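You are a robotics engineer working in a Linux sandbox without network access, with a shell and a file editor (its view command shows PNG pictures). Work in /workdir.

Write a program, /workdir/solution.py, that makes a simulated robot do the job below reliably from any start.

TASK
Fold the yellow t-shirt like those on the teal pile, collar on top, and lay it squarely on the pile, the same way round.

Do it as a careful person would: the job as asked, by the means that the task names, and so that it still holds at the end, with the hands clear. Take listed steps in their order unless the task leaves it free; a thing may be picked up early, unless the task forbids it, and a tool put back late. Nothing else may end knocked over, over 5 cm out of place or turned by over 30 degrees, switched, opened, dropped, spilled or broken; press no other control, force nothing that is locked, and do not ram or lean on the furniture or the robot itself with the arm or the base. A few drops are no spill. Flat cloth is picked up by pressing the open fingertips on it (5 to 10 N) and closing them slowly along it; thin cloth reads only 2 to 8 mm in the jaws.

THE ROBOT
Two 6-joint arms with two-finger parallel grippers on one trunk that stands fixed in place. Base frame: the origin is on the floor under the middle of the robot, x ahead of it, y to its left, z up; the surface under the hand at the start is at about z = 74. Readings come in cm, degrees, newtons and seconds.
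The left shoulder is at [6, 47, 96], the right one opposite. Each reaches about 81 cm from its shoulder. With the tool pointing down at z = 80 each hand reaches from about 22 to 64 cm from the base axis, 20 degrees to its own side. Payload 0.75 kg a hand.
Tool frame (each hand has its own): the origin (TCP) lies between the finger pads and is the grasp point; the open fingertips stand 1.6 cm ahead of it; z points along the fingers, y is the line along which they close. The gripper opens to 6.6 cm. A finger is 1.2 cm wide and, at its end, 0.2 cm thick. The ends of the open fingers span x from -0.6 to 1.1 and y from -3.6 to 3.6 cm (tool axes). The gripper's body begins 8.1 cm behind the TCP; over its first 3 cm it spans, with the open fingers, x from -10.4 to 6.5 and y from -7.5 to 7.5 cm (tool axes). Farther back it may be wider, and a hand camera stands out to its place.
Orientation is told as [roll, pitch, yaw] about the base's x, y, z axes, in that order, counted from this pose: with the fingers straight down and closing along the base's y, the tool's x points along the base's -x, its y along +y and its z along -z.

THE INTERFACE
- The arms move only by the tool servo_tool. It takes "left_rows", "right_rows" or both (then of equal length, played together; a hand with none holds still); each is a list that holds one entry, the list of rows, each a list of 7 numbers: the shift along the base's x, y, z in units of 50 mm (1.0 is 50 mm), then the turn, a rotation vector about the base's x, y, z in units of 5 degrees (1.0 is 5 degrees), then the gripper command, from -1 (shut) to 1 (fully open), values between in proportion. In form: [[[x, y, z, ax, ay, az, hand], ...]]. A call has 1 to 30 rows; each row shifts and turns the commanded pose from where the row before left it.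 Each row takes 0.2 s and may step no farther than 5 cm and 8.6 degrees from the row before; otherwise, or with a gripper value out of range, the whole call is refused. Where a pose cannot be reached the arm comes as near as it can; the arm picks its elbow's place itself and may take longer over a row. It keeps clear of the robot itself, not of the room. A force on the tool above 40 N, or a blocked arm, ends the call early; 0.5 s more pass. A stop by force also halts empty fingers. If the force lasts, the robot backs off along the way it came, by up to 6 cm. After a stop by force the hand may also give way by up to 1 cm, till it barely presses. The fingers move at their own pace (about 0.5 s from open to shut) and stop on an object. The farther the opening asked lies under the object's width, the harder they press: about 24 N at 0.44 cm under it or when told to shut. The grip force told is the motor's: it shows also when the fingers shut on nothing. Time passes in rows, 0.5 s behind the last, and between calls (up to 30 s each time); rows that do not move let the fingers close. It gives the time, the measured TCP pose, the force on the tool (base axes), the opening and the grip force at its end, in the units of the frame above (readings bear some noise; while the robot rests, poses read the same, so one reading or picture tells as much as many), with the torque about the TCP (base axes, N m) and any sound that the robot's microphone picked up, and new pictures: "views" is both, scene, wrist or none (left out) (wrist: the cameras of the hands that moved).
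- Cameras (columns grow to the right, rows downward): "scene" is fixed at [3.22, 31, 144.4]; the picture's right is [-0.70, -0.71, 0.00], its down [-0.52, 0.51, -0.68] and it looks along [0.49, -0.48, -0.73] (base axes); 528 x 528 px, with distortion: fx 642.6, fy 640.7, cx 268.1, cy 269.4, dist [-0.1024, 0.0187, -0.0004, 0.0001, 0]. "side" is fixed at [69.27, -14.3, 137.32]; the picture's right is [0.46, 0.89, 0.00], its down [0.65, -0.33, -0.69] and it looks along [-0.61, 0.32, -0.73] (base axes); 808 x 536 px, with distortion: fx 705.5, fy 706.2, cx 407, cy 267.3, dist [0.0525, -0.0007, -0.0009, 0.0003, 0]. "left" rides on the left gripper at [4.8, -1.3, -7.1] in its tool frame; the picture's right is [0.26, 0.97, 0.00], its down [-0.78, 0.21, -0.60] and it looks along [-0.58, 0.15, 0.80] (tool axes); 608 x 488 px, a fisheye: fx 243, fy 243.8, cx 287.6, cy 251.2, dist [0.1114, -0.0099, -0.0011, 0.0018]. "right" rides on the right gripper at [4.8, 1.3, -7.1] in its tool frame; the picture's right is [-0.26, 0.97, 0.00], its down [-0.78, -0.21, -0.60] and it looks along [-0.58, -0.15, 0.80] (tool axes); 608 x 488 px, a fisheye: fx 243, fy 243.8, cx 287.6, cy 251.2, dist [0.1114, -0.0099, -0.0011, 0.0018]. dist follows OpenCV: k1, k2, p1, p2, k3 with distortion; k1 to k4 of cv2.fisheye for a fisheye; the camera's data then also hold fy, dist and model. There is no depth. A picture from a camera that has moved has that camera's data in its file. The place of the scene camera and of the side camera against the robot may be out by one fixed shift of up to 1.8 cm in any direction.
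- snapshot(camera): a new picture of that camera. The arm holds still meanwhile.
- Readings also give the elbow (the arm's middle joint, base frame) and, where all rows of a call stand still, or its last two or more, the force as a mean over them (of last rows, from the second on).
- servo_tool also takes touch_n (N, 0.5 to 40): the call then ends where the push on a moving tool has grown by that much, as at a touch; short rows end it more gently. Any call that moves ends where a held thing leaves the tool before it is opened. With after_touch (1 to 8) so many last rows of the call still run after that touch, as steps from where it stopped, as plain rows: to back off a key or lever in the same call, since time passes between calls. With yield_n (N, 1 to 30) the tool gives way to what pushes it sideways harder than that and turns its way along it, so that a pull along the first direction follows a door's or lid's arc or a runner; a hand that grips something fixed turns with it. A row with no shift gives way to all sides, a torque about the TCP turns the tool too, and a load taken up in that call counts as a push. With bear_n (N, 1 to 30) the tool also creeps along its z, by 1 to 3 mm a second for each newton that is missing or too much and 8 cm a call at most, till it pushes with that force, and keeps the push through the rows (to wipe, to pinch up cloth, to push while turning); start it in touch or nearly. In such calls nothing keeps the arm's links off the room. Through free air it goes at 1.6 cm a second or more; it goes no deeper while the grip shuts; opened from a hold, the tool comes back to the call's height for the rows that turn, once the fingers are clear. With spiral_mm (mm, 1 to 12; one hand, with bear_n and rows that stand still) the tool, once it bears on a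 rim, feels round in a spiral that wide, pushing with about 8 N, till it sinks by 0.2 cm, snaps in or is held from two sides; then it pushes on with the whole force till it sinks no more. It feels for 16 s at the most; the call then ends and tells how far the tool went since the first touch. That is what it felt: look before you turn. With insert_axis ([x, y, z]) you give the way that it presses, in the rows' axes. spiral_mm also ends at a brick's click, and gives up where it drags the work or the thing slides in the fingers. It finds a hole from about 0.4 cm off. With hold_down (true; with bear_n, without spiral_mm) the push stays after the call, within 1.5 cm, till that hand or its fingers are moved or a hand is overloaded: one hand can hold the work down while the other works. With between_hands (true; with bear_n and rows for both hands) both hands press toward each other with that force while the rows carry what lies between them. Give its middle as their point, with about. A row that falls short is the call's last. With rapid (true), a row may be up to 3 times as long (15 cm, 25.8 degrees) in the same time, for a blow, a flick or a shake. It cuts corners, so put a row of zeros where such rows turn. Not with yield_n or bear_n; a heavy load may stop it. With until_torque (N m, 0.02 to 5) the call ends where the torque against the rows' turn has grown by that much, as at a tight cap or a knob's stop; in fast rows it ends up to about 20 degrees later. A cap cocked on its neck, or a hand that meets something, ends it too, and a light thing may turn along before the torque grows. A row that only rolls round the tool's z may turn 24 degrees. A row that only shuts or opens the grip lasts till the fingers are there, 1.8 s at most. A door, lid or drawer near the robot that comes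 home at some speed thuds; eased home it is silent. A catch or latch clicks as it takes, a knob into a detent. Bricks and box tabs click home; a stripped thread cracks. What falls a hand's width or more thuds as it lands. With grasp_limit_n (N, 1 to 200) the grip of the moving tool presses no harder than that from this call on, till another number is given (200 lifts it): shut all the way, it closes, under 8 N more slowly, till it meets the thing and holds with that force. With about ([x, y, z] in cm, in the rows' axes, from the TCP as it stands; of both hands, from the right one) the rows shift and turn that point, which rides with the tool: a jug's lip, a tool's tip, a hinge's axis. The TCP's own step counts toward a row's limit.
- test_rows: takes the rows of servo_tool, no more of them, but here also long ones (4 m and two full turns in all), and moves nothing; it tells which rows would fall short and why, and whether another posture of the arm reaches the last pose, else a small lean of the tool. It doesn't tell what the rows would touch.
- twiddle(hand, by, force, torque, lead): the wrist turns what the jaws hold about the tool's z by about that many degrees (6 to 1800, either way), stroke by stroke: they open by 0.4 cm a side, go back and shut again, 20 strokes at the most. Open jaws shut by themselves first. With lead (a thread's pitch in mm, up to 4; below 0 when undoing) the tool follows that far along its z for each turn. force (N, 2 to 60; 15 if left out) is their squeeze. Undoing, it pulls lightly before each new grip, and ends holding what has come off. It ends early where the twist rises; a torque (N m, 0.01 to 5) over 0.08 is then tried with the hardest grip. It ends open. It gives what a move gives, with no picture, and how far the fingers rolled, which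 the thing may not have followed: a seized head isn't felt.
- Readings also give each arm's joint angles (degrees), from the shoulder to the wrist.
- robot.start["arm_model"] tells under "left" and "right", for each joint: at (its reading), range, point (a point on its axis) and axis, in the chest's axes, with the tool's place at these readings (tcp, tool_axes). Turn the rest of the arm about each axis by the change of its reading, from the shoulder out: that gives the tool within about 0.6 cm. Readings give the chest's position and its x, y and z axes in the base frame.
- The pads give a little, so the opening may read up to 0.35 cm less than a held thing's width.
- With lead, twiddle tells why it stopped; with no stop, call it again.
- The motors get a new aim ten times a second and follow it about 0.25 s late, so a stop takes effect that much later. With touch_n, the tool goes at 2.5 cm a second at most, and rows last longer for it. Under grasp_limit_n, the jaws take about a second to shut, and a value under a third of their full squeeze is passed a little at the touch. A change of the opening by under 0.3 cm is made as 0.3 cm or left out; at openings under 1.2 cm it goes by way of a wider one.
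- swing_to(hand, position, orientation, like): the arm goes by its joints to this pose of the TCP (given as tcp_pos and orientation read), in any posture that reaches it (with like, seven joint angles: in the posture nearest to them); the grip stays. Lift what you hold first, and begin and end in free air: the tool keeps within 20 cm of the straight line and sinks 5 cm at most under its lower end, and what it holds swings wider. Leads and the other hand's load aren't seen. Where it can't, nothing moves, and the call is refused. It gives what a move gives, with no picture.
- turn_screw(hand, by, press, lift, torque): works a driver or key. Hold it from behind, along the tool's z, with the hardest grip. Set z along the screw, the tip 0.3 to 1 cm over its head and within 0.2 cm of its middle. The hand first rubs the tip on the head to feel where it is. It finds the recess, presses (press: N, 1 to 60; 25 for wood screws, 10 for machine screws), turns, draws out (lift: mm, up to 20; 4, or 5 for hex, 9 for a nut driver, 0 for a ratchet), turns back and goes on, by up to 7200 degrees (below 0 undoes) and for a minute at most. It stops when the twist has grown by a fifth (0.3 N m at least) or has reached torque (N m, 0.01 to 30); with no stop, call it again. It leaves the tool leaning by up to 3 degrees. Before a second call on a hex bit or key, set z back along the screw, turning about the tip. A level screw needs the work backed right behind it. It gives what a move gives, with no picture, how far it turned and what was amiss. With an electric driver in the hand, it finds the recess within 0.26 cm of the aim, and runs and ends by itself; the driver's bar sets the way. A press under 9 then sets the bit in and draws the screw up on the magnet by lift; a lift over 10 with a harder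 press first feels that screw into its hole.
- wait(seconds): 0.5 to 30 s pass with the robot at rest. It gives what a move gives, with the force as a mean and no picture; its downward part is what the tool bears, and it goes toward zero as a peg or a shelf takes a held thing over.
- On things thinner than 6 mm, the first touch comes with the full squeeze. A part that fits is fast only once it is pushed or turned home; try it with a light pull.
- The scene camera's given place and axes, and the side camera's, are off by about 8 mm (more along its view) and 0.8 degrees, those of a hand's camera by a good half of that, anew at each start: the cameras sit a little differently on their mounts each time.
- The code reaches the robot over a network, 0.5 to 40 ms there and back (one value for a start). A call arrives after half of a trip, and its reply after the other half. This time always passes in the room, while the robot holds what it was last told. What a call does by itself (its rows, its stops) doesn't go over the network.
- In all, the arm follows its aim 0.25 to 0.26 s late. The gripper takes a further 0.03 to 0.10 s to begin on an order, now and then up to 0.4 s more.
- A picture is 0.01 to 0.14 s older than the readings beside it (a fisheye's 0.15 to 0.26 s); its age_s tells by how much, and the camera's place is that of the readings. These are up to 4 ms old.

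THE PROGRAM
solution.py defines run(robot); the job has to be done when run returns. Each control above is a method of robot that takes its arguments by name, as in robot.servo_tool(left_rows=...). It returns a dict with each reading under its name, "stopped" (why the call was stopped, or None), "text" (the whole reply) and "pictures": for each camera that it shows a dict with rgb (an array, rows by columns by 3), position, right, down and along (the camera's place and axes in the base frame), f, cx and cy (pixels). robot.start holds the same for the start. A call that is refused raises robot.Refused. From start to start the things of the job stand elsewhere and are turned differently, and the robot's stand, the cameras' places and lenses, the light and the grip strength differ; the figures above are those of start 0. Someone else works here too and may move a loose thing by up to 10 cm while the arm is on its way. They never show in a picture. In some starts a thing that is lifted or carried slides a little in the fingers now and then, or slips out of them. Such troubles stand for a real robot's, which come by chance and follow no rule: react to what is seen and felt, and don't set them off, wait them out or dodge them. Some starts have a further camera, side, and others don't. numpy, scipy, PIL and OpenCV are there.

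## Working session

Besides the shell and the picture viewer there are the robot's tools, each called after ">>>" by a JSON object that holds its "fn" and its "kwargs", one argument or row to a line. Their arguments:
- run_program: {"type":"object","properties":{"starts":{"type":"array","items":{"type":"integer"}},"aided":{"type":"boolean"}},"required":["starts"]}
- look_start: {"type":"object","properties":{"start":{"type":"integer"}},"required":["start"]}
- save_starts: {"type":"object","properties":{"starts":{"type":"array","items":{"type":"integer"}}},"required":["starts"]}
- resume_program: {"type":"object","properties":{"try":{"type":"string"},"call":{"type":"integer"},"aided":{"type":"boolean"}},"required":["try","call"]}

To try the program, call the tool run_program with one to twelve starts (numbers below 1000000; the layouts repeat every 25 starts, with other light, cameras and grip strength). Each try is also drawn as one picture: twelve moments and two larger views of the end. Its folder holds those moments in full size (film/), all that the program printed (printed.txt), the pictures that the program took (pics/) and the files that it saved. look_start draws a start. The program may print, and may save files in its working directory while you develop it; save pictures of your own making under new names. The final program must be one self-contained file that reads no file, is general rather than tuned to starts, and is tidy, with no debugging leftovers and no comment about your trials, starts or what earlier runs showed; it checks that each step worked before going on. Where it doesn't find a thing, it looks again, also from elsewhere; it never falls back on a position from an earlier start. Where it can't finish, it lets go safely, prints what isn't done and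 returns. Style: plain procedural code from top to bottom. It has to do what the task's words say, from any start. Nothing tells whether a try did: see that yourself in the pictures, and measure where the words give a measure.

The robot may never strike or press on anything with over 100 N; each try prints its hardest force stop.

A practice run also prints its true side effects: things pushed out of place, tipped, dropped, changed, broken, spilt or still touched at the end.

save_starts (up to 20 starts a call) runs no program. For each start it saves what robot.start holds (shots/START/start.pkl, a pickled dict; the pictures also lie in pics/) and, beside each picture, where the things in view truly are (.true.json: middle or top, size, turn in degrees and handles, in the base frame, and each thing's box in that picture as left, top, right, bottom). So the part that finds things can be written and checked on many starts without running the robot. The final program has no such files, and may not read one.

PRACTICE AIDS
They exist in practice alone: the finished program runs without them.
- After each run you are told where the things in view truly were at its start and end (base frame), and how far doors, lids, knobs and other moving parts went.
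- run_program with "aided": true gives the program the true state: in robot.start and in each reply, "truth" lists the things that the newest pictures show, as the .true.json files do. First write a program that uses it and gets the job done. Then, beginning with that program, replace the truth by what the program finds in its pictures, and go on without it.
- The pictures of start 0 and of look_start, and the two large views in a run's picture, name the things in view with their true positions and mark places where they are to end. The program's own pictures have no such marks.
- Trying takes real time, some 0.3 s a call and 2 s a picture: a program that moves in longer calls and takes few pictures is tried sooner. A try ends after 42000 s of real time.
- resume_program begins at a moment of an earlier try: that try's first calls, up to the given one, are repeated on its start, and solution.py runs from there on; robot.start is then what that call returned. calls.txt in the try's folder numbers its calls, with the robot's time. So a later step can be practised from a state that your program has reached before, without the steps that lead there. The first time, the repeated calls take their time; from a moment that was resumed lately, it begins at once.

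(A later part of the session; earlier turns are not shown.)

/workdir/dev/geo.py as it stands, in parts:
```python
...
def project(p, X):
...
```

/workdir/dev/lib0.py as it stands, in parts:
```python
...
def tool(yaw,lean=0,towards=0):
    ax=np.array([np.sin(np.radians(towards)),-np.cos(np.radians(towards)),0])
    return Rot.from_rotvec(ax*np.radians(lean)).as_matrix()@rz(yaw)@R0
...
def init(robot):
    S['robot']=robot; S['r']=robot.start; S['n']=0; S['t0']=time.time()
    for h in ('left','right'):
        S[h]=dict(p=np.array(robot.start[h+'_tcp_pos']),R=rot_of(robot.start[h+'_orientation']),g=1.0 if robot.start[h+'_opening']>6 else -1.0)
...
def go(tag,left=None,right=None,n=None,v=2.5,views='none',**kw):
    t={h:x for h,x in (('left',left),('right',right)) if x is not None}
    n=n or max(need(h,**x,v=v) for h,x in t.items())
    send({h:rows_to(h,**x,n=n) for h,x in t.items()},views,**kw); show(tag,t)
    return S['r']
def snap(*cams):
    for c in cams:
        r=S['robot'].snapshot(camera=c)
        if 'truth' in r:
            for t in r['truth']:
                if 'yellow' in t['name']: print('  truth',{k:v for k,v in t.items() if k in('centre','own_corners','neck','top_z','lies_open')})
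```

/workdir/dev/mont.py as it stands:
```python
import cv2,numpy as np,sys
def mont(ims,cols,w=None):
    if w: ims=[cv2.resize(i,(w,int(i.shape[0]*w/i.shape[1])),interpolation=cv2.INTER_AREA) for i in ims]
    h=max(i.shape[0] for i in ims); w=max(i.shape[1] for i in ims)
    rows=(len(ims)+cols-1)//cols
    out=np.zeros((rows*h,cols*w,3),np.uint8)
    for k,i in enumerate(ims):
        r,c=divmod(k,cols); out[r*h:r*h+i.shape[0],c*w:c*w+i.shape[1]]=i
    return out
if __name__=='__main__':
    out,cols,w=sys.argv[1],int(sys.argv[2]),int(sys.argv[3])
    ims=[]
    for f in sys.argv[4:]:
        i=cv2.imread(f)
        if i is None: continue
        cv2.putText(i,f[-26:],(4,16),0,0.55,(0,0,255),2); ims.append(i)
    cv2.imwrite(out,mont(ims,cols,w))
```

>>> {"fn": "run_program", "kwargs": {
  "starts": [0],
  "aided": true
}}

```text
start 0: the program ran to its end; ended at 26 s after 29 calls; force stops 0; side effects: none; picture: runs/003_start0/film.png
truly, at the start (base frame, cm): yellow t-shirt middle [42.2, 4.2, 74.2], its own corners (two of the hem, then the upper outer ends) [[19.1, -12.6, 74.2], [19.0, 20.7, 74.2], [53.6, 29.5, 74.3], [53.8, -21.0, 74.3]], the middle of its top edge [62.5, 4.3, 74.2], 100% lying open; folded teal t-shirt middle [37.1, -42.4, 77.1], turned -88.0 degrees; folded teal t-shirt middle [38.2, -43.1, 75.0], turned -90.0 degrees
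truly, at the end (base frame, cm): yellow t-shirt middle [41.0, 4.8, 74.6], its own corners (two of the hem, then the upper outer ends) [[17.7, -7.4, 74.2], [32.1, 19.2, 74.4], [43.4, 23.9, 74.1], [51.5, -18.0, 74.2]], the middle of its top edge [61.1, 6.9, 74.2], 80% lying open; folded teal t-shirt middle [37.1, -42.4, 77.1], turned -88.0 degrees; folded teal t-shirt middle [38.2, -43.1, 75.0], turned -90.0 degrees
open': 0.97, 'neck': [61.2, 6.9, 74.2]}
  truth {'centre': [41.2, 7.3, 74.7], 'top_z': 80.3, 'own_corners': [[17.8, -7.5, 74.2], [22.5, 25.4, 74.2], [50.7, 30.9, 74.2], [51.5, -18.0, 74.3]], 'lies_open': 0.97, 'neck': [61.2, 6.9, 74.2]}
up t=19.9 l cmd=[36. 12. 84.] d=[ 0.13 -0.14  1.09] dR=[-0.9 -1.3 -0.3] F=[-4.2, 4.8, -0.2] o=0.34 gf=24.0 stop=None real=112
  truth {'centre': [41.0, 5.4, 75.5], 'top_z': 85.6, 'own_corners': [[17.7, -7.4, 74.2], [31.2, 20.4, 74.2], [43.7, 24.4, 74.1], [51.5, -18.0, 74.2]], 'lies_open': 0.82, 'neck': [61.1, 6.9, 74.2]}
  truth {'centre': [41.0, 5.4, 75.5], 'top_z': 85.6, 'own_corners': [[17.7, -7.4, 74.2], [31.3, 20.3, 74.2], [43.7, 24.4, 74.1], [51.5, -18.0, 74.2]], 'lies_open': 0.82, 'neck': [61.1, 6.9, 74.2]}
  truth {'centre': [41.0, 5.4, 75.5], 'top_z': 85.6, 'own_corners': [[17.7, -7.4, 74.2], [31.3, 20.3, 74.2], [43.7, 24.4, 74.1], [51.5, -18.0, 74.2]], 'lies_open': 0.82, 'neck': [61.1, 6.9, 74.2]}
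up t=21.7 l cmd=[36.  6. 78.] d=[0.02 0.23 0.96] dR=[-0.4 -1.  -0.4] F=[-4.0, 5.8, 1.3] o=0.34 gf=24.0 stop=None real=125
  truth {'centre': [41.0, 4.8, 74.7], 'top_z': 79.6, 'own_corners': [[17.7, -7.4, 74.2], [32.1, 19.2, 74.5], [43.4, 23.9, 74.1], [51.5, -18.0, 74.2]], 'lies_open': 0.8, 'neck': [61.1, 6.9, 74.2]}
  truth {'centre': [41.0, 4.8, 74.7], 'top_z': 79.6, 'own_corners': [[17.7, -7.4, 74.2], [32.1, 19.2, 74.5], [43.4, 23.9, 74.1], [51.5, -18.0, 74.2]], 'lies_open': 0.8, 'neck': [61.1, 6.9, 74.2]}
  truth {'centre': [41.0, 4.8, 74.7], 'top_z': 79.6, 'own_corners': [[17.7, -7.4, 74.2], [32.1, 19.2, 74.6], [43.4, 23.9, 74.1], [51.5, -18.0, 74.2]], 'lies_open': 0.8, 'neck': [61.1, 6.9, 74.2]}
open t=23.4 l cmd=[36.  6. 78.] d=[0.18 0.05 0.97] dR=[-0.8 -1.3 -0.4] F=[-2.8, 4.4, 1.1] o=6.59 gf=0.1 stop=None real=137
up t=25.7 l cmd=[36. 16. 98.] d=[-0.03 -0.51 -0.76] dR=[ 0.7 -0.  -0.3] F=[-0.5, 0.7, -3.3] o=6.59 gf=0.1 stop=None real=141
  truth {'centre': [41.0, 4.8, 74.6], 'top_z': 78.8, 'own_corners': [[17.7, -7.4, 74.2], [32.1, 19.2, 74.4], [43.4, 23.9, 74.1], [51.5, -18.0, 74.2]], 'lies_open': 0.8, 'neck': [61.1, 6.9, 74.2]}
  truth {'centre': [41.0, 4.8, 74.6], 'top_z': 78.8, 'own_corners': [[17.7, -7.4, 74.2], [32.1, 19.2, 74.4], [43.4, 23.9, 74.1], [51.5, -18.0, 74.2]], 'lies_open': 0.8, 'neck': [61.1, 6.9, 74.2]}
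  truth {'centre': [41.0, 4.8, 74.6], 'top_z': 78.8, 'own_corners': [[17.7, -7.4, 74.2], [32.1, 19.2, 74.4], [43.4, 23.9, 74.1], [51.5, -18.0, 74.2]], 'lies_open': 0.8, 'neck': [61.1, 6.9, 74.2]}
```

```bash
cd /workdir; ls runs/003_start0 runs/003_start0/pics runs/003_start0/film | tr '\n' ' '; grep -v truth runs/003_start0/printed.txt | cut -c1-260 | head -80; cat runs/003_start0/calls.txt | cut -c1-150 | head -12
```

```text
runs/003_start0: calls.txt film film.png pics printed.txt solution.py  runs/003_start0/film: 00_0s.png 01_5s.png 02_5s.png 03_16s.png 04_18s.png 05_18s.png 06_20s.png 07_20s.png 08_22s.png 09_26s.png 10_26s.png 11_26s.png  runs/003_start0/pics: 000_left.json 000_left.png 000_right.json 000_right.png 000_scene.json 000_scene.png 000_side.json 000_side.png 009_left.json 009_left.png 010_side.json 010_side.png 013_left.json 013_left.png 014_side.json 014_side.png 016_left.json 016_left.png 017_side.json 017_side.png 018_scene.json 018_scene.png 020_left.json 020_left.png 021_side.json 021_side.png 022_scene.json 022_scene.png 024_left.json 024_left.png 025_side.json 025_side.png 026_scene.json 026_scene.png 029_left.json 029_left.png 030_side.json 030_side.png 031_scene.json 031_scene.png /workdir/runs/003_start0 ['.link', 'solution.py', 'printed.txt', 'pics'] ['Refused', 'start']
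[{'name': 'yellow t-shirt', 'centre': [42.2, 4.2, 74.2], 'corners': [[53.6, 29.5, 74.3], [19.0, 20.7, 74.2], [19.1, -12.6, 74.2], [53.8, -21.0, 74.3]], 'top_z': 74.8, 'own_corners': [[19.1, -12.6, 74.2], [19.0, 20.7, 74.2], [53.6, 29.5, 74.3], [53.8, -21.0, 74
a t=2.0 l cmd=[36. 19. 82.] d=[-0.08  0.    0.99] dR=[-0.7 -0.9 -0.2] F=[1.1, -0.6, 2.4] o=6.59 gf=0.0 stop=None real=1
still t=3.1 l cmd=[36. 19. 82.] d=[-0.1   0.01  0.93] dR=[-0.8 -0.9 -0.2] F=[1.8, 0.0, 2.5] o=6.59 gf=0.1 stop=None real=2
still t=4.2 l cmd=[36. 19. 82.] d=[-0.1   0.01  0.93] dR=[-0.8 -0.9 -0.2] F=[1.7, -0.5, 2.4] o=6.59 gf=0.1 stop=None real=3
b t=5.2 l cmd=[36. 19. 78.] d=[-0.02 -0.06  1.  ] dR=[-0.8 -0.9 -0.2] F=[2.4, -2.0, 2.1] o=6.59 gf=0.0 stop=None real=4
touch t=7.4 l cmd=[36. 19. 74.] d=[ 0.03 -0.16  1.82] dR=[-0.9 -1.1 -0.2] F=[0.2, -0.1, 5.1] o=6.59 gf=0.2 stop=stopped in row 8 (left hand): the force on the tool changed by as much as was asked; the commanded pose now lies on the row's line, as far along as 
time: 7.4
left_tcp_pos: [36.03, 18.84, 75.82]
left_orientation: [-0.9, -1.1, -0.2]
left_ft_force: [0.2, -0.1, 5.1]
left_wrist_torque: [-0.36, -0.07, 0.04]
left_opening: 6.59
left_grip_force: 0.2
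left_joint angles: [43.2, 31.8, 0.0, 106.9, 0.0, 39.9, 42.9]
left_elbow: [21.2, 32.72, 118.33]
right_tcp_pos: [33.72, -10.74, 100.97]
right_orientation: [-0.7, 0.5, 0.0]
right_ft_force: [0.6, -1.1, 0.2]
right_wrist_torque: [-0.05, 0.08, 0.0]
right_opening: 6.59
right_grip_force: 0.1
right_joint angles: [52.6, 20.2, 0.0, 72.0, 0.0, 88.7, 52.6]
right_elbow: [15.7, -34.29, 122.09]
left joints allow a turn about the tool's z of: [210.0, -130.0]
chest position: [-0.01, 0.0, 96.0]
chest axes: [[1.0, 0.0, 0.0001], [0.0, 1.0, 0.0001], [-0.0001, -0.0001, 1.0]]
stopped in row 8 (left hand): the force on the tool changed by as much as was asked; the commanded pose now lies on the row's line, as far along as the tool got
still t=8.5 l cmd=[36. 19. 74.] d=[ 0.03 -0.15  1.82] dR=[-0.9 -1.1 -0.2] F=[-0.2, 0.1, 4.7] o=6.59 gf=0.1 stop=None real=26
bear t=10.0 l cmd=[36. 19. 74.] d=[ 0.1  -0.21  1.84] dR=[-1.1 -1.3 -0.2] F=[-2.5, 2.6, 5.8] o=6.57 gf=0.1 stop=None real=37
time: 10.0
left_tcp_pos: [36.1, 18.79, 75.84]
left_orientation: [-1.1, -1.3, -0.2]
left_ft_force: [-2.5, 2.6, 5.8]
left_mean force: [-0.73, 0.99, 6.27]
left_wrist_torque: [-0.06, 0.16, -0.04]
left_opening: 6.57
left_grip_force: 0.1
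left_joint angles: [43.2, 31.9, 0.0, 106.9, 0.0, 39.6, 42.9]
left_elbow: [21.2, 32.72, 118.33]
right_tcp_pos: [33.72, -10.74, 100.97]
right_orientation: [-0.7, 0.5, 0.0]
right_ft_force: [0.6, -0.4, -0.9]
right_mean force: [0.29, -0.18, 0.08]
right_wrist_torque: [0.0, 0.06, 0.02]
right_opening: 6.59
right_grip_force: 0.1
right_joint angles: [52.6, 20.2, 0.0, 72.0, 0.0, 88.7, 52.6]
right_elbow: [15.7, -34.29, 122.09]
left joints allow a turn about the tool's z of: [210.0, -130.0]
chest position: [-0.02, 0.01, 96.0]
chest axes: [[1.0, 0.0, 0.0001], [0.0, 1.0, 0.0], [-0.0001, 0.0, 1.0]]
close t=16.2 l cmd=[36. 19. 74.] d=[ 0.38 -0.49  1.84] dR=[-1.9 -1.8 -0. ] F=[-1.0, 0.8, 8.9] o=0.36 gf=24.1 stop=None real=85
time: 16.2
left_tcp_pos: [36.38, 18.51, 75.84]
left_orientation: [-1.9, -1.8, 0.0]
left_ft_force: [-1.0, 0.8, 8.9]
left_mean force: [-1.99, 1.38, 9.03]
left_wrist_torque: [0.1, 0.19, -0.03]
left_opening: 0.36
left_grip_force: 24.1
left_joint angles: [43.1, 31.9, 0.0, 106.7, 0.3, 38.7, 42.8]
left_elbow: [21.31, 32.7, 118.31]
right_tcp_pos: [33.72, -10.74, 100.97]
right_orientation: [-0.7, 0.5, 0.0]
right_ft_force: [0.3, 0.4, -0.7]
right_mean force: [0.09, -0.08, 0.0]
right_wrist_torque: [-0.02, 0.02, 0.0]
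right_opening: 6.59
right_grip_force: 0.2
right_joint angles: [52.6, 20.2, 0.0, 72.0, 0.0, 88.7, 52.6]
right_elbow: [15.7, -34.29, 122.09]
left joints allow a turn about the tool's z of: [210.0, -130.0]
chest position: [-0.02, 0.01, 96.0]
chest axes: [[1.0, 0.0, 0.0001], [0.0, 1.0, 0.0], [-0.0001, 0.0, 1.0]]
up t=18.0 l cmd=[36. 19. 80.] d=[-0.35  0.26 -0.37] dR=[0.1 0.4 0.1] F=[-1.0, 1.1, -3.6] o=0.34 gf=23.7 stop=None real=98
up t=19.9 l cmd=[36. 12. 84.] d=[ 0.13 -0.14  1.09] dR=[-0.9 -1.3 -0.3] F=[-4.2, 4.8, -0.2] o=0.34 gf=24.0 stop=None real=112
up t=21.7 l cmd=[36.  6. 78.] d=[0.02 0.23 0.96] dR=[-0.4 -1.  -0.4] F=[-4.0, 5.8, 1.3] o=0.34 gf=24.0 stop=None real=125
open t=23.4 l cmd=[36.  6. 78.] d=[0.18 0.05 0.97] dR=[-0.8 -1.3 -0.4] F=[-2.8, 4.4, 1.1] o=6.59 gf=0.1 stop=None real=137
up t=25.7 l cmd=[36. 16. 98.] d=[-0.03 -0.51 -0.76] dR=[ 0.7 -0.  -0.3] F=[-0.5, 0.7, -3.3] o=6.59 gf=0.1 stop=None real=141
1 2.0 s servo_tool
2 3.1 s servo_tool
3 4.2 s servo_tool
4 5.2 s servo_tool
5 7.4 s servo_tool
6 8.5 s servo_tool
7 10.0 s servo_tool
8 10.1 s snapshot
9 10.1 s snapshot
10 16.2 s servo_tool
11 16.3 s snapshot
12 16.3 s snapshot
```

View /workdir/runs/003_start0/film.png

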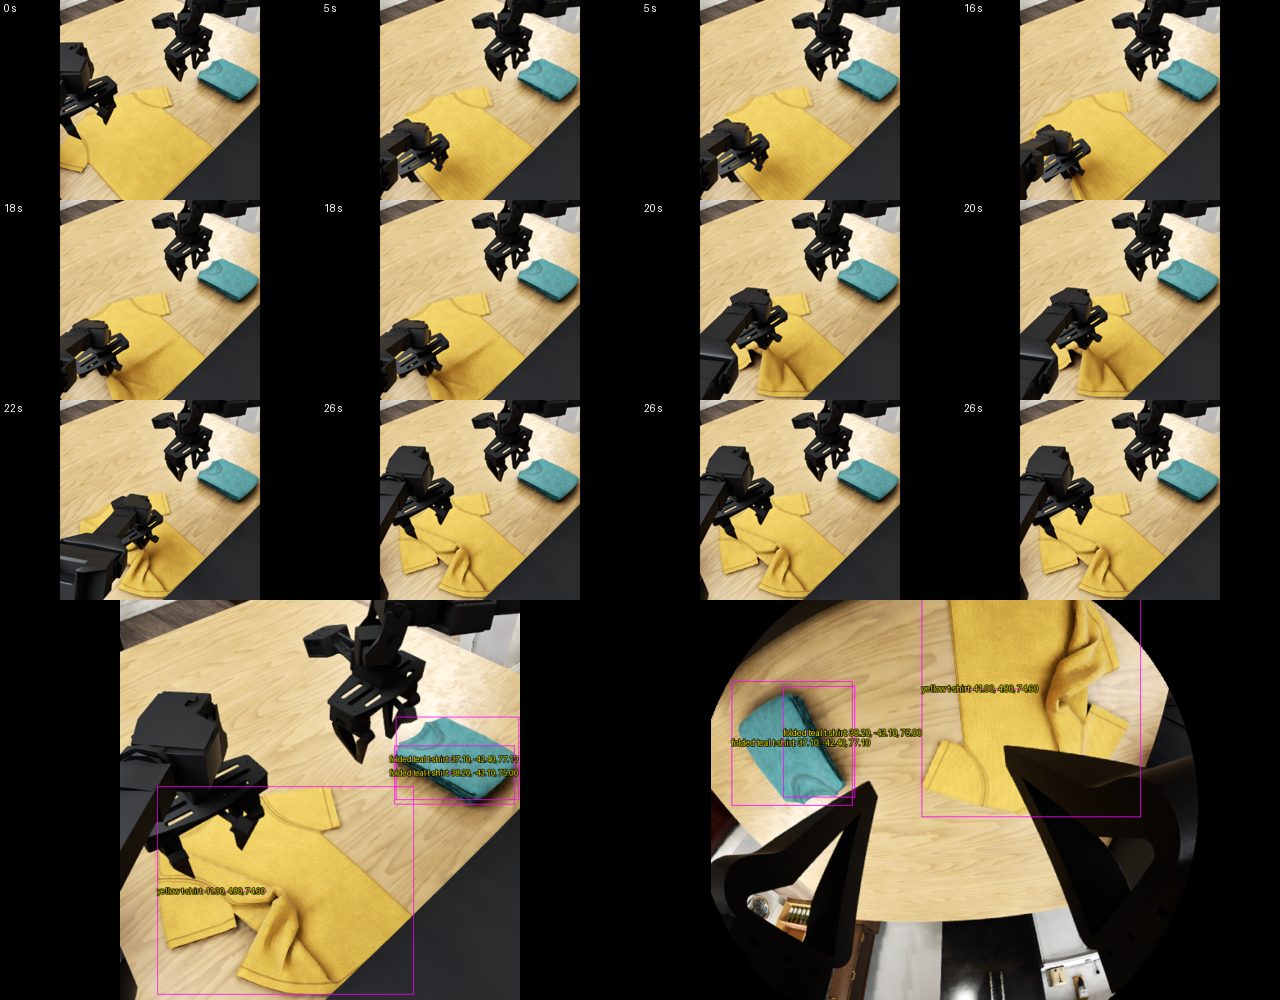

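```bash
cd /workdir/runs/003_start0/pics; python3 /workdir/dev/mont.py /workdir/dev/z.png 3 640 009_left.png 013_left.png 016_left.png 010_side.png 014_side.png 017_side.png 021_side.png 025_side.png 030_side.png; grep truth ../printed.txt | cut -c1-230 | uniq | head -5
```

```text
  truth {'centre': [42.3, 4.2, 74.2], 'top_z': 74.7, 'own_corners': [[19.1, -12.5, 74.2], [19.2, 20.8, 74.2], [53.6, 29.5, 74.3], [53.8, -21.0, 74.2]], 'lies_open': 1.0, 'neck': [62.5, 4.3, 74.2]}
  truth {'centre': [42.0, 6.2, 74.3], 'top_z': 76.5, 'own_corners': [[18.5, -8.8, 74.2], [21.4, 24.4, 74.2], [52.9, 30.1, 74.2], [51.9, -19.3, 74.2]], 'lies_open': 0.99, 'neck': [62.1, 5.4, 74.2]}
  truth {'centre': [41.2, 7.3, 74.7], 'top_z': 80.3, 'own_corners': [[17.8, -7.5, 74.2], [22.4, 25.4, 74.2], [50.8, 30.9, 74.2], [51.5, -18.0, 74.3]], 'lies_open': 0.97, 'neck': [61.2, 6.9, 74.2]}
  truth {'centre': [41.2, 7.3, 74.7], 'top_z': 80.3, 'own_corners': [[17.8, -7.5, 74.2], [22.5, 25.4, 74.2], [50.7, 30.9, 74.2], [51.5, -18.0, 74.3]], 'lies_open': 0.97, 'neck': [61.2, 6.9, 74.2]}
  truth {'centre': [41.0, 5.4, 75.5], 'top_z': 85.6, 'own_corners': [[17.7, -7.4, 74.2], [31.2, 20.4, 74.2], [43.7, 24.4, 74.1], [51.5, -18.0, 74.2]], 'lies_open': 0.82, 'neck': [61.1, 6.9, 74.2]}
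```

View /workdir/dev/z.png

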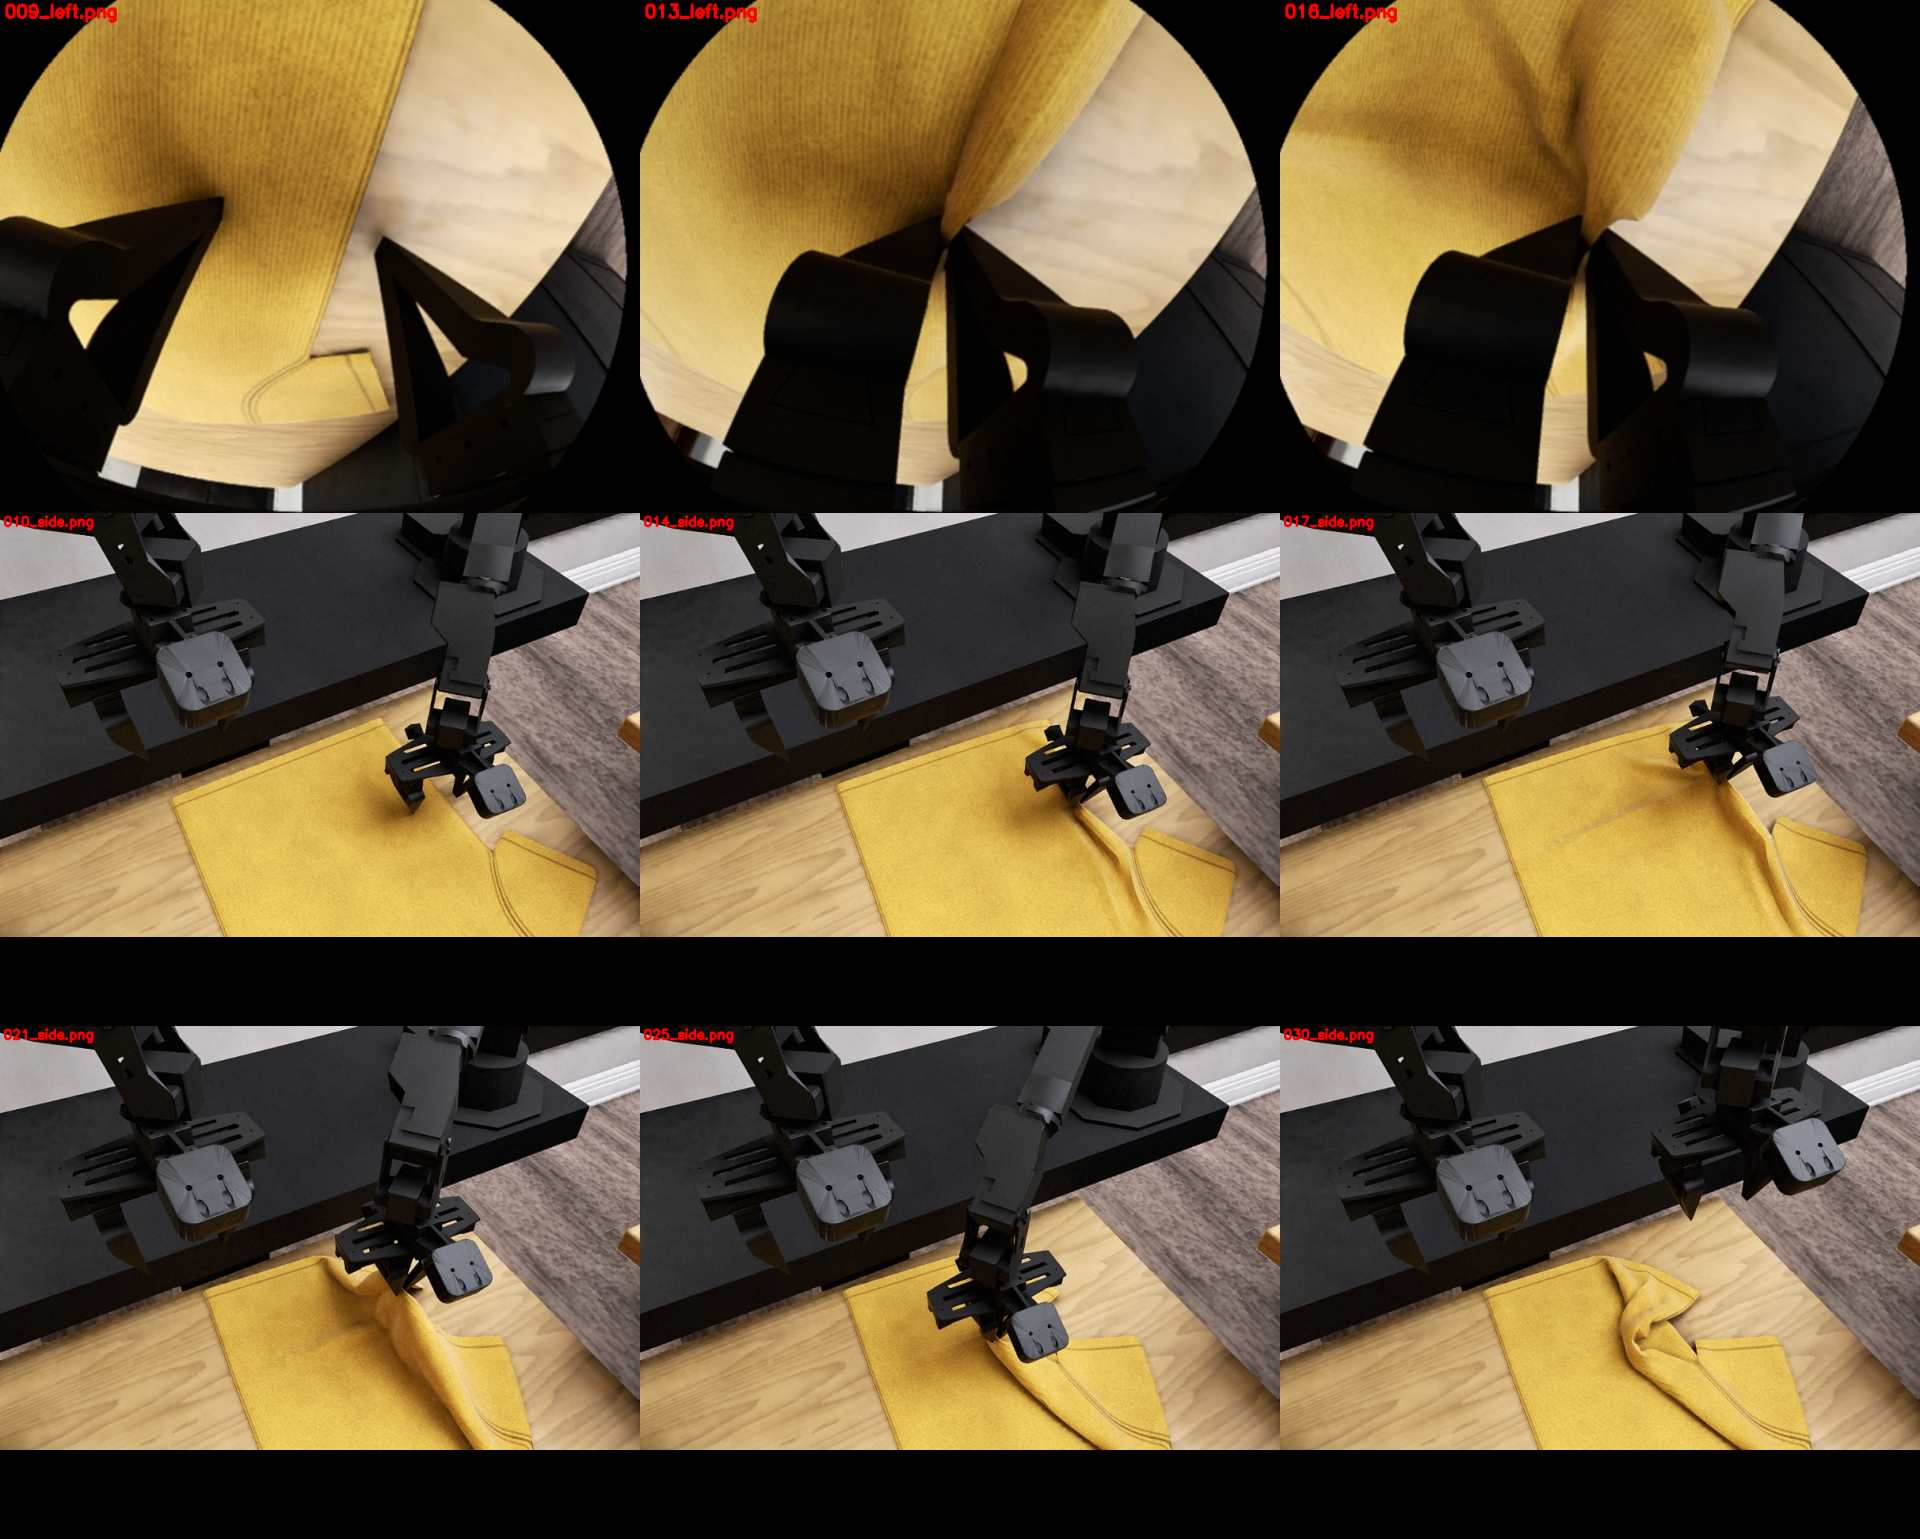

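```bash
cd /workdir; which gcc g++ cc clang; python3 - <<'E'
import sys; sys.path.insert(0,'dev')
from geo import *; from mont import mont
import pickle,json
# profile across the stand: brightness along x at z=74, for cameras in front of / behind the stand
ims=[]
for s,c in [(24,'scene'),(14,'scene'),(2,'scene'),(0,'scene'),(16,'scene'),(4,'right')]:
    d=pickle.load(open(f'shots/{s}/start.pkl','rb')); p=d['pictures'][c]
    im=np.ascontiguousarray((255*(p['rgb'][:,:,::-1]/255.)**0.5).astype(np.uint8))
    for (x,z,col) in [(16,83.3,(0,0,255)),(16,78.3,(0,255,0)),(16.5,74,(255,0,0))]:
        P=np.stack([np.full(60,x),np.linspace(-58,58,60),np.full(60,z)],1)
        for u,v in project(p,P): 
            if abs(u)<2000 and abs(v)<2000: cv2.circle(im,(int(u),int(v)),2,col,-1)
    ims.append(im)
cv2.imwrite('dev/z.png',mont(ims,3))
E
```

```text
which: no gcc in (/usr/local/sbin:/usr/local/bin:/usr/sbin:/usr/bin:/sbin:/bin)
which: no g++ in (/usr/local/sbin:/usr/local/bin:/usr/sbin:/usr/bin:/sbin:/bin)
which: no cc in (/usr/local/sbin:/usr/local/bin:/usr/sbin:/usr/bin:/sbin:/bin)
which: no clang in (/usr/local/sbin:/usr/local/bin:/usr/sbin:/usr/bin:/sbin:/bin)
```

View /workdir/dev/z.png

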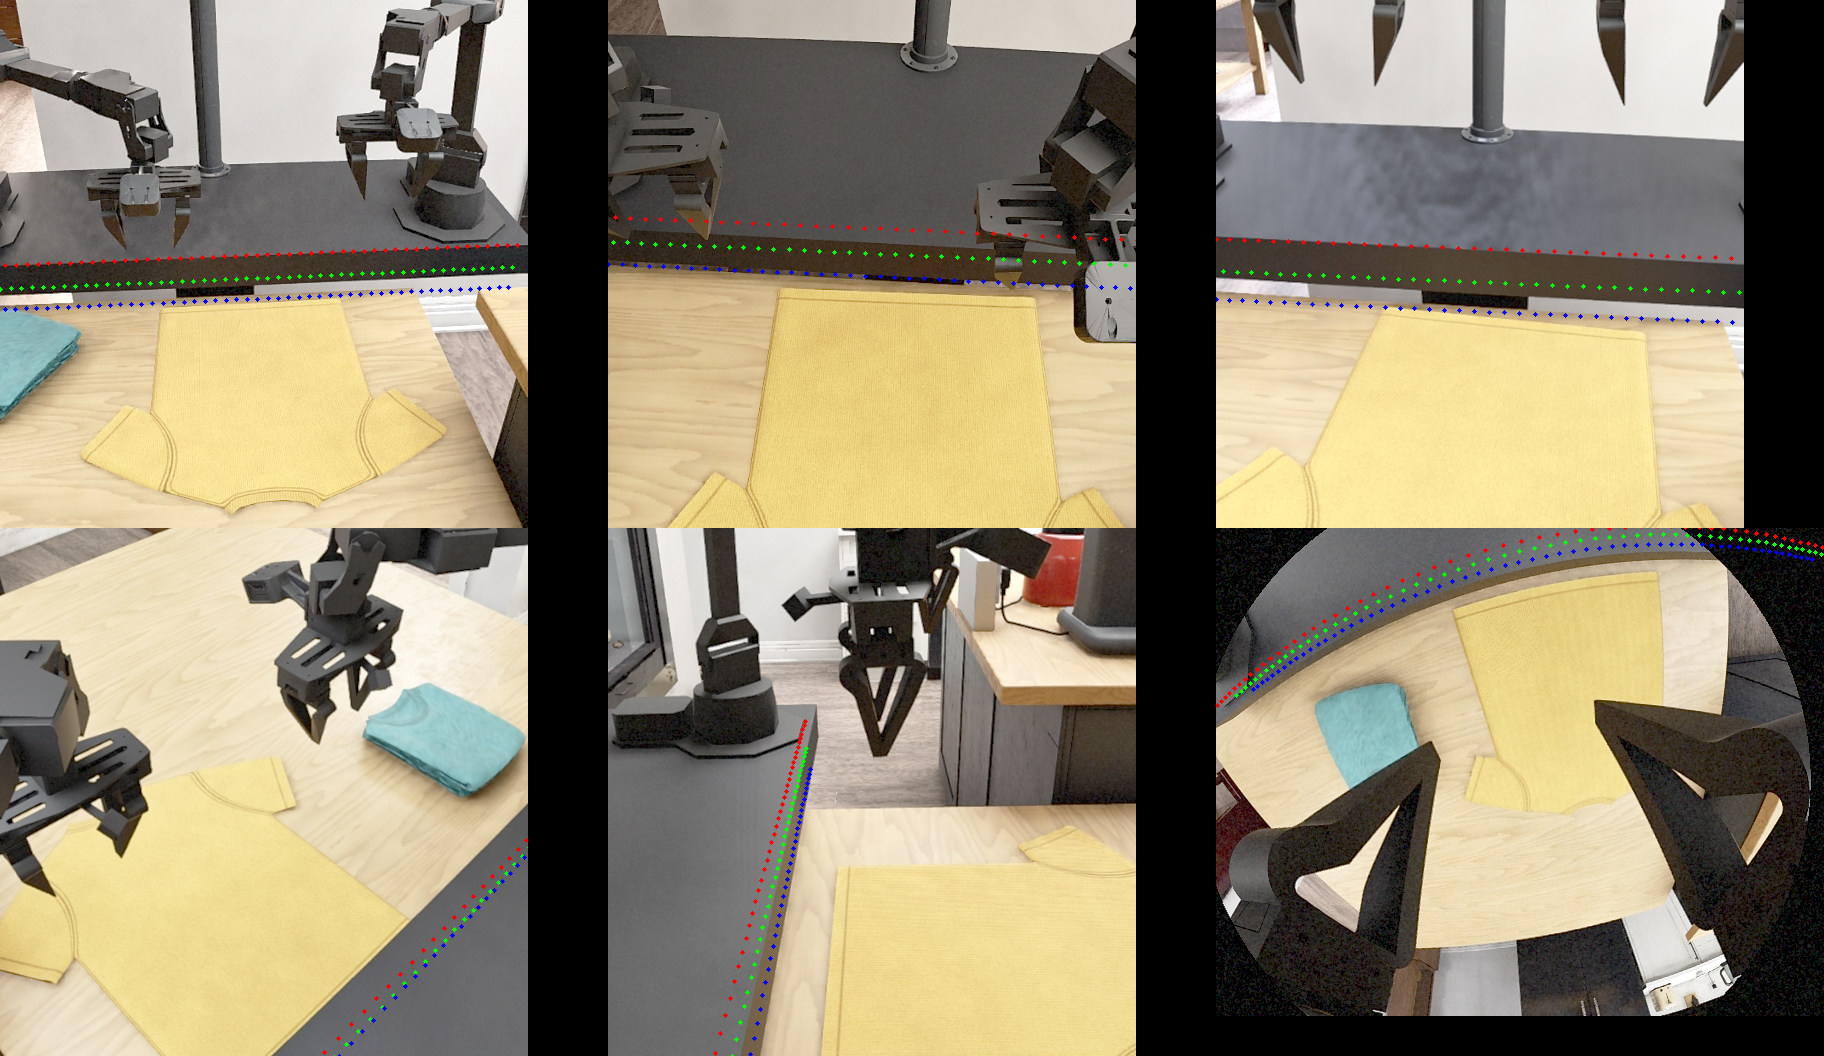

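```bash
cd /workdir
cat dev/lib0.py > solution.py; cat >> solution.py <<'E'
def run(robot):
    init(robot)
    t=[x for x in robot.start['truth'] if 'yellow' in x['name']][0]
    c=np.array(t['centre'][:2])
    go('a',left=dict(p=[c[0],c[1],82],R=tool(-45)),right=dict(p=[38,-30,104],R=tool(0)))
    go('press',left=dict(p=[c[0],c[1],73.3]),n=8)
    snap('left')
    go('rot',left=dict(p=[c[0]+3,c[1]+2,73.3],R=tool(-20)),n=6)
    snap('left','side')
    go('rot',left=dict(p=[47,9,73.3],R=tool(45)),n=14)
    snap('left','side')
    go('up',left=dict(p=[47,9,84]),n=5)
    go('up',left=dict(p=[38,22,104],R=tool(0)))
    snap('left','side','scene')
E
```

```text
(no output)
```

>>> {"fn": "run_program", "kwargs": {
  "starts": [4,20],
  "aided": true
}}

```text
start 4: the program ran to its end; ended at 15 s after 14 calls; force stops 0; side effects: none; picture: runs/004_start4/film.png
truly, at the start (base frame, cm): yellow t-shirt middle [42.1, 5.8, 74.2], its own corners (two of the hem, then the upper outer ends) [[18.8, -10.7, 74.2], [19.1, 22.6, 74.2], [53.8, 30.9, 74.3], [53.4, -19.5, 74.3]], the middle of its top edge [62.4, 5.6, 74.2], 100% lying open; folded teal t-shirt middle [35.4, -31.5, 77.1], turned -99.0 degrees; folded teal t-shirt middle [36.3, -33.0, 75.0], turned -101.0 degrees
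truly, at the end (base frame, cm): yellow t-shirt middle [47.0, 7.1, 74.6], its own corners (two of the hem, then the upper outer ends) [[40.6, -16.0, 74.2], [22.3, 11.8, 74.2], [53.2, 30.6, 74.2], [58.1, -11.9, 74.2]], the middle of its top edge [61.8, 14.1, 74.2], 78% lying open; folded teal t-shirt middle [35.4, -31.5, 77.1], turned -99.0 degrees; folded teal t-shirt middle [36.3, -33.0, 75.0], turned -101.0 degrees
a t=3.0 l cmd=[42.1  5.8 82. ] d=[-0.13  0.62  0.16] dR=[-0.3  0.3  0.4] F=[-5.4, 5.7, -0.1] o=6.59 gf=0.1 stop=None real=2
a t=3.0 r cmd=[ 38. -30. 104.] d=[ 0.22  0.16 -0.22] dR=[ 0.   1.5 -0.1] F=[6.4, 2.4, 2.5] o=6.59 gf=0.1 stop=None real=2
press t=5.1 l cmd=[42.1  5.8 73.3] d=[ 0.47 -0.19  2.8 ] dR=[-2.1 -1.3 -0.2] F=[-7.6, 8.8, 23.0] o=6.55 gf=0.0 stop=None real=14
  truth {'centre': [42.3, 5.6, 74.2], 'top_z': 74.9, 'own_corners': [[19.0, -10.6, 74.2], [19.6, 22.3, 74.3], [53.6, 30.8, 74.3], [53.4, -19.6, 74.2]], 'lies_open': 1.0, 'neck': [62.4, 5.5, 74.2]}
rot t=6.8 l cmd=[45.1  7.8 73.3] d=[-0.35 -1.46  2.66] dR=[-2.9 -1.5 -1.2] F=[-9.2, 3.1, 19.4] o=6.59 gf=0.0 stop=None real=40
  truth {'centre': [43.7, 4.9, 74.3], 'top_z': 76.7, 'own_corners': [[24.2, -13.4, 74.2], [20.6, 19.0, 74.3], [53.4, 30.6, 74.1], [53.9, -19.5, 74.2]], 'lies_open': 0.98, 'neck': [62.8, 5.7, 74.2]}
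  truth {'centre': [43.7, 4.9, 74.3], 'top_z': 76.7, 'own_corners': [[24.2, -13.4, 74.2], [20.6, 19.0, 74.3], [53.4, 30.6, 74.1], [53.9, -19.5, 74.2]], 'lies_open': 0.98, 'neck': [62.8, 5.7, 74.2]}
rot t=10.2 l cmd=[47.   9.  73.3] d=[ 1.01 -0.36  2.8 ] dR=[-1.1 -3.2 -0.9] F=[-2.4, 4.4, 19.7] o=6.51 gf=0.0 stop=None real=110
  truth {'centre': [47.5, 6.3, 74.6], 'top_z': 77.2, 'own_corners': [[39.9, -16.3, 74.2], [23.4, 12.5, 74.2], [53.2, 30.6, 74.3], [56.8, -13.9, 74.2]], 'lies_open': 0.8, 'neck': [63.3, 11.7, 74.2]}
  truth {'centre': [47.5, 6.3, 74.6], 'top_z': 77.2, 'own_corners': [[39.9, -16.3, 74.2], [23.4, 12.5, 74.2], [53.2, 30.6, 74.3], [56.8, -13.9, 74.2]], 'lies_open': 0.8, 'neck': [63.3, 11.7, 74.2]}
up t=11.7 l cmd=[47.  9. 84.] d=[-0.42  0.79 -2.6 ] dR=[ 2.7  1.3 -0.1] F=[-0.2, 0.9, -3.6] o=6.59 gf=0.0 stop=None real=139
up t=14.5 l cmd=[ 38.  22. 104.] d=[ 0.33 -0.39 -0.65] dR=[0.6 0.5 0.2] F=[4.7, -4.4, 1.7] o=6.59 gf=0.0 stop=None real=141
  truth {'centre': [47.0, 7.1, 74.6], 'top_z': 77.9, 'own_corners': [[40.6, -16.0, 74.2], [22.3, 11.8, 74.2], [53.2, 30.6, 74.2], [58.1, -11.9, 74.2]], 'lies_open': 0.78, 'neck': [61.8, 14.1, 74.2]}
  truth {'centre': [47.0, 7.1, 74.6], 'top_z': 77.9, 'own_corners': [[40.6, -16.0, 74.2], [22.3, 11.8, 74.2], [53.2, 30.6, 74.2], [58.1, -11.9, 74.2]], 'lies_open': 0.78, 'neck': [61.8, 14.1, 74.2]}
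  truth {'centre': [47.0, 7.1, 74.6], 'top_z': 77.9, 'own_corners': [[40.6, -16.0, 74.2], [22.3, 11.8, 74.2], [53.2, 30.6, 74.2], [58.1, -11.9, 74.2]], 'lies_open': 0.78, 'neck': [61.8, 14.1, 74.2]}

start 20: the program ran to its end; ended at 15 s after 14 calls; force stops 0; side effects: none; picture: runs/004_start20/film.png
truly, at the start (base frame, cm): yellow t-shirt middle [43.5, 4.5, 74.2], its own corners (two of the hem, then the upper outer ends) [[20.2, -11.9, 74.2], [20.5, 21.4, 74.2], [55.3, 29.6, 74.3], [54.7, -20.9, 74.3]], the middle of its top edge [63.8, 4.3, 74.2], 100% lying open
truly, at the end (base frame, cm): yellow t-shirt middle [47.5, 7.2, 74.7], its own corners (two of the hem, then the upper outer ends) [[42.0, -16.4, 74.2], [23.6, 11.3, 74.2], [53.8, 29.8, 74.2], [58.2, -11.5, 74.3]], the middle of its top edge [61.4, 14.3, 74.2], 74% lying open; folded teal t-shirt middle [50.8, -39.5, 77.1], turned -69.0 degrees; folded teal t-shirt middle [52.1, -39.7, 75.0], turned -71.0 degrees
a t=2.8 l cmd=[43.5  4.5 82. ] d=[-0.61  0.23  0.  ] dR=[-0.2  0.5  0.3] F=[-5.4, 6.8, 0.2] o=6.59 gf=0.1 stop=None real=2
a t=2.8 r cmd=[ 38. -30. 104.] d=[ 0.15  0.25 -0.31] dR=[-0.2  1.   0. ] F=[5.7, 2.8, 2.1] o=6.59 gf=0.0 stop=None real=2
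press t=4.9 l cmd=[43.5  4.5 73.3] d=[ 0.1  -0.37  2.6 ] dR=[-2.  -0.7 -0. ] F=[-6.2, 6.2, 20.6] o=6.59 gf=0.1 stop=None real=16
  truth {'centre': [43.7, 4.2, 74.2], 'top_z': 74.8, 'own_corners': [[20.4, -11.9, 74.2], [21.1, 21.1, 74.2], [55.0, 29.3, 74.3], [54.7, -20.9, 74.2]], 'lies_open': 1.0, 'neck': [63.9, 4.1, 74.2]}
rot t=6.7 l cmd=[46.5  6.5 73.3] d=[-0.56 -1.34  2.65] dR=[-2.9 -1.4 -1.1] F=[-6.0, -1.2, 18.6] o=6.51 gf=0.0 stop=None real=50
  truth {'centre': [45.3, 4.3, 74.3], 'top_z': 76.8, 'own_corners': [[26.0, -14.5, 74.2], [22.2, 17.9, 74.3], [55.1, 29.9, 74.1], [55.0, -19.8, 74.2]], 'lies_open': 0.96, 'neck': [64.6, 5.2, 74.2]}
  truth {'centre': [45.3, 4.3, 74.3], 'top_z': 76.8, 'own_corners': [[26.0, -14.5, 74.2], [22.2, 17.9, 74.3], [55.1, 29.9, 74.1], [55.0, -19.8, 74.2]], 'lies_open': 0.96, 'neck': [64.6, 5.2, 74.2]}
rot t=10.1 l cmd=[47.   9.  73.3] d=[ 1.09 -0.54  2.69] dR=[-1.5 -3.2 -0.8] F=[9.2, -5.7, 19.4] o=6.51 gf=0.0 stop=None real=120
  truth {'centre': [48.0, 6.7, 74.7], 'top_z': 77.4, 'own_corners': [[41.4, -16.6, 74.2], [24.3, 11.8, 74.2], [54.2, 29.6, 74.3], [57.6, -12.7, 74.3]], 'lies_open': 0.75, 'neck': [62.3, 13.2, 74.2]}
  truth {'centre': [48.0, 6.7, 74.7], 'top_z': 77.4, 'own_corners': [[41.4, -16.6, 74.2], [24.3, 11.8, 74.2], [54.1, 29.6, 74.3], [57.6, -12.7, 74.3]], 'lies_open': 0.74, 'neck': [62.3, 13.2, 74.2]}
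up t=11.7 l cmd=[47.  9. 84.] d=[-0.56  0.72 -2.52] dR=[ 2.3  1.4 -0.1] F=[-0.2, -0.1, -3.6] o=6.59 gf=0.0 stop=None real=147
up t=14.4 l cmd=[ 38.  22. 104.] d=[ 0.26 -0.32 -0.81] dR=[0.4 0.6 0.3] F=[4.3, -4.8, -0.1] o=6.59 gf=0.0 stop=None real=150
  truth {'centre': [47.5, 7.2, 74.7], 'top_z': 77.5, 'own_corners': [[42.0, -16.4, 74.2], [23.6, 11.3, 74.2], [53.8, 29.8, 74.2], [58.2, -11.5, 74.3]], 'lies_open': 0.74, 'neck': [61.4, 14.3, 74.2]}
  truth {'centre': [47.5, 7.2, 74.7], 'top_z': 77.5, 'own_corners': [[42.0, -16.4, 74.2], [23.6, 11.3, 74.2], [53.8, 29.8, 74.2], [58.2, -11.5, 74.3]], 'lies_open': 0.74, 'neck': [61.4, 14.3, 74.2]}
  truth {'centre': [47.5, 7.2, 74.7], 'top_z': 77.5, 'own_corners': [[42.0, -16.4, 74.2], [23.6, 11.3, 74.2], [53.8, 29.8, 74.2], [58.2, -11.5, 74.3]], 'lies_open': 0.74, 'neck': [61.4, 14.3, 74.2]}
```

```bash
cd /workdir; ls -l --time-style=full-iso runs/004_start*/{solution.py,calls.txt} | cut -c30-; cd runs/004_start4/pics; ls *.png | tr '\n' ' '; python3 /workdir/dev/mont.py /workdir/dev/z.png 3 600 $(ls *_side.png | tail -3) $(ls *_left.png | tail -3)
```

```text
 1970-01-01 00:00:00.000000000 +0000 runs/004_start20/calls.txt
 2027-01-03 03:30:00.512158629 +0000 runs/004_start20/solution.py
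 1970-01-01 00:00:00.000000000 +0000 runs/004_start4/calls.txt
 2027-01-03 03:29:58.876457269 +0000 runs/004_start4/solution.py
000_left.png 000_right.png 000_scene.png 000_side.png 004_left.png 006_left.png 007_side.png 010_left.png 011_side.png 014_left.png 015_side.png 016_scene.png 
```

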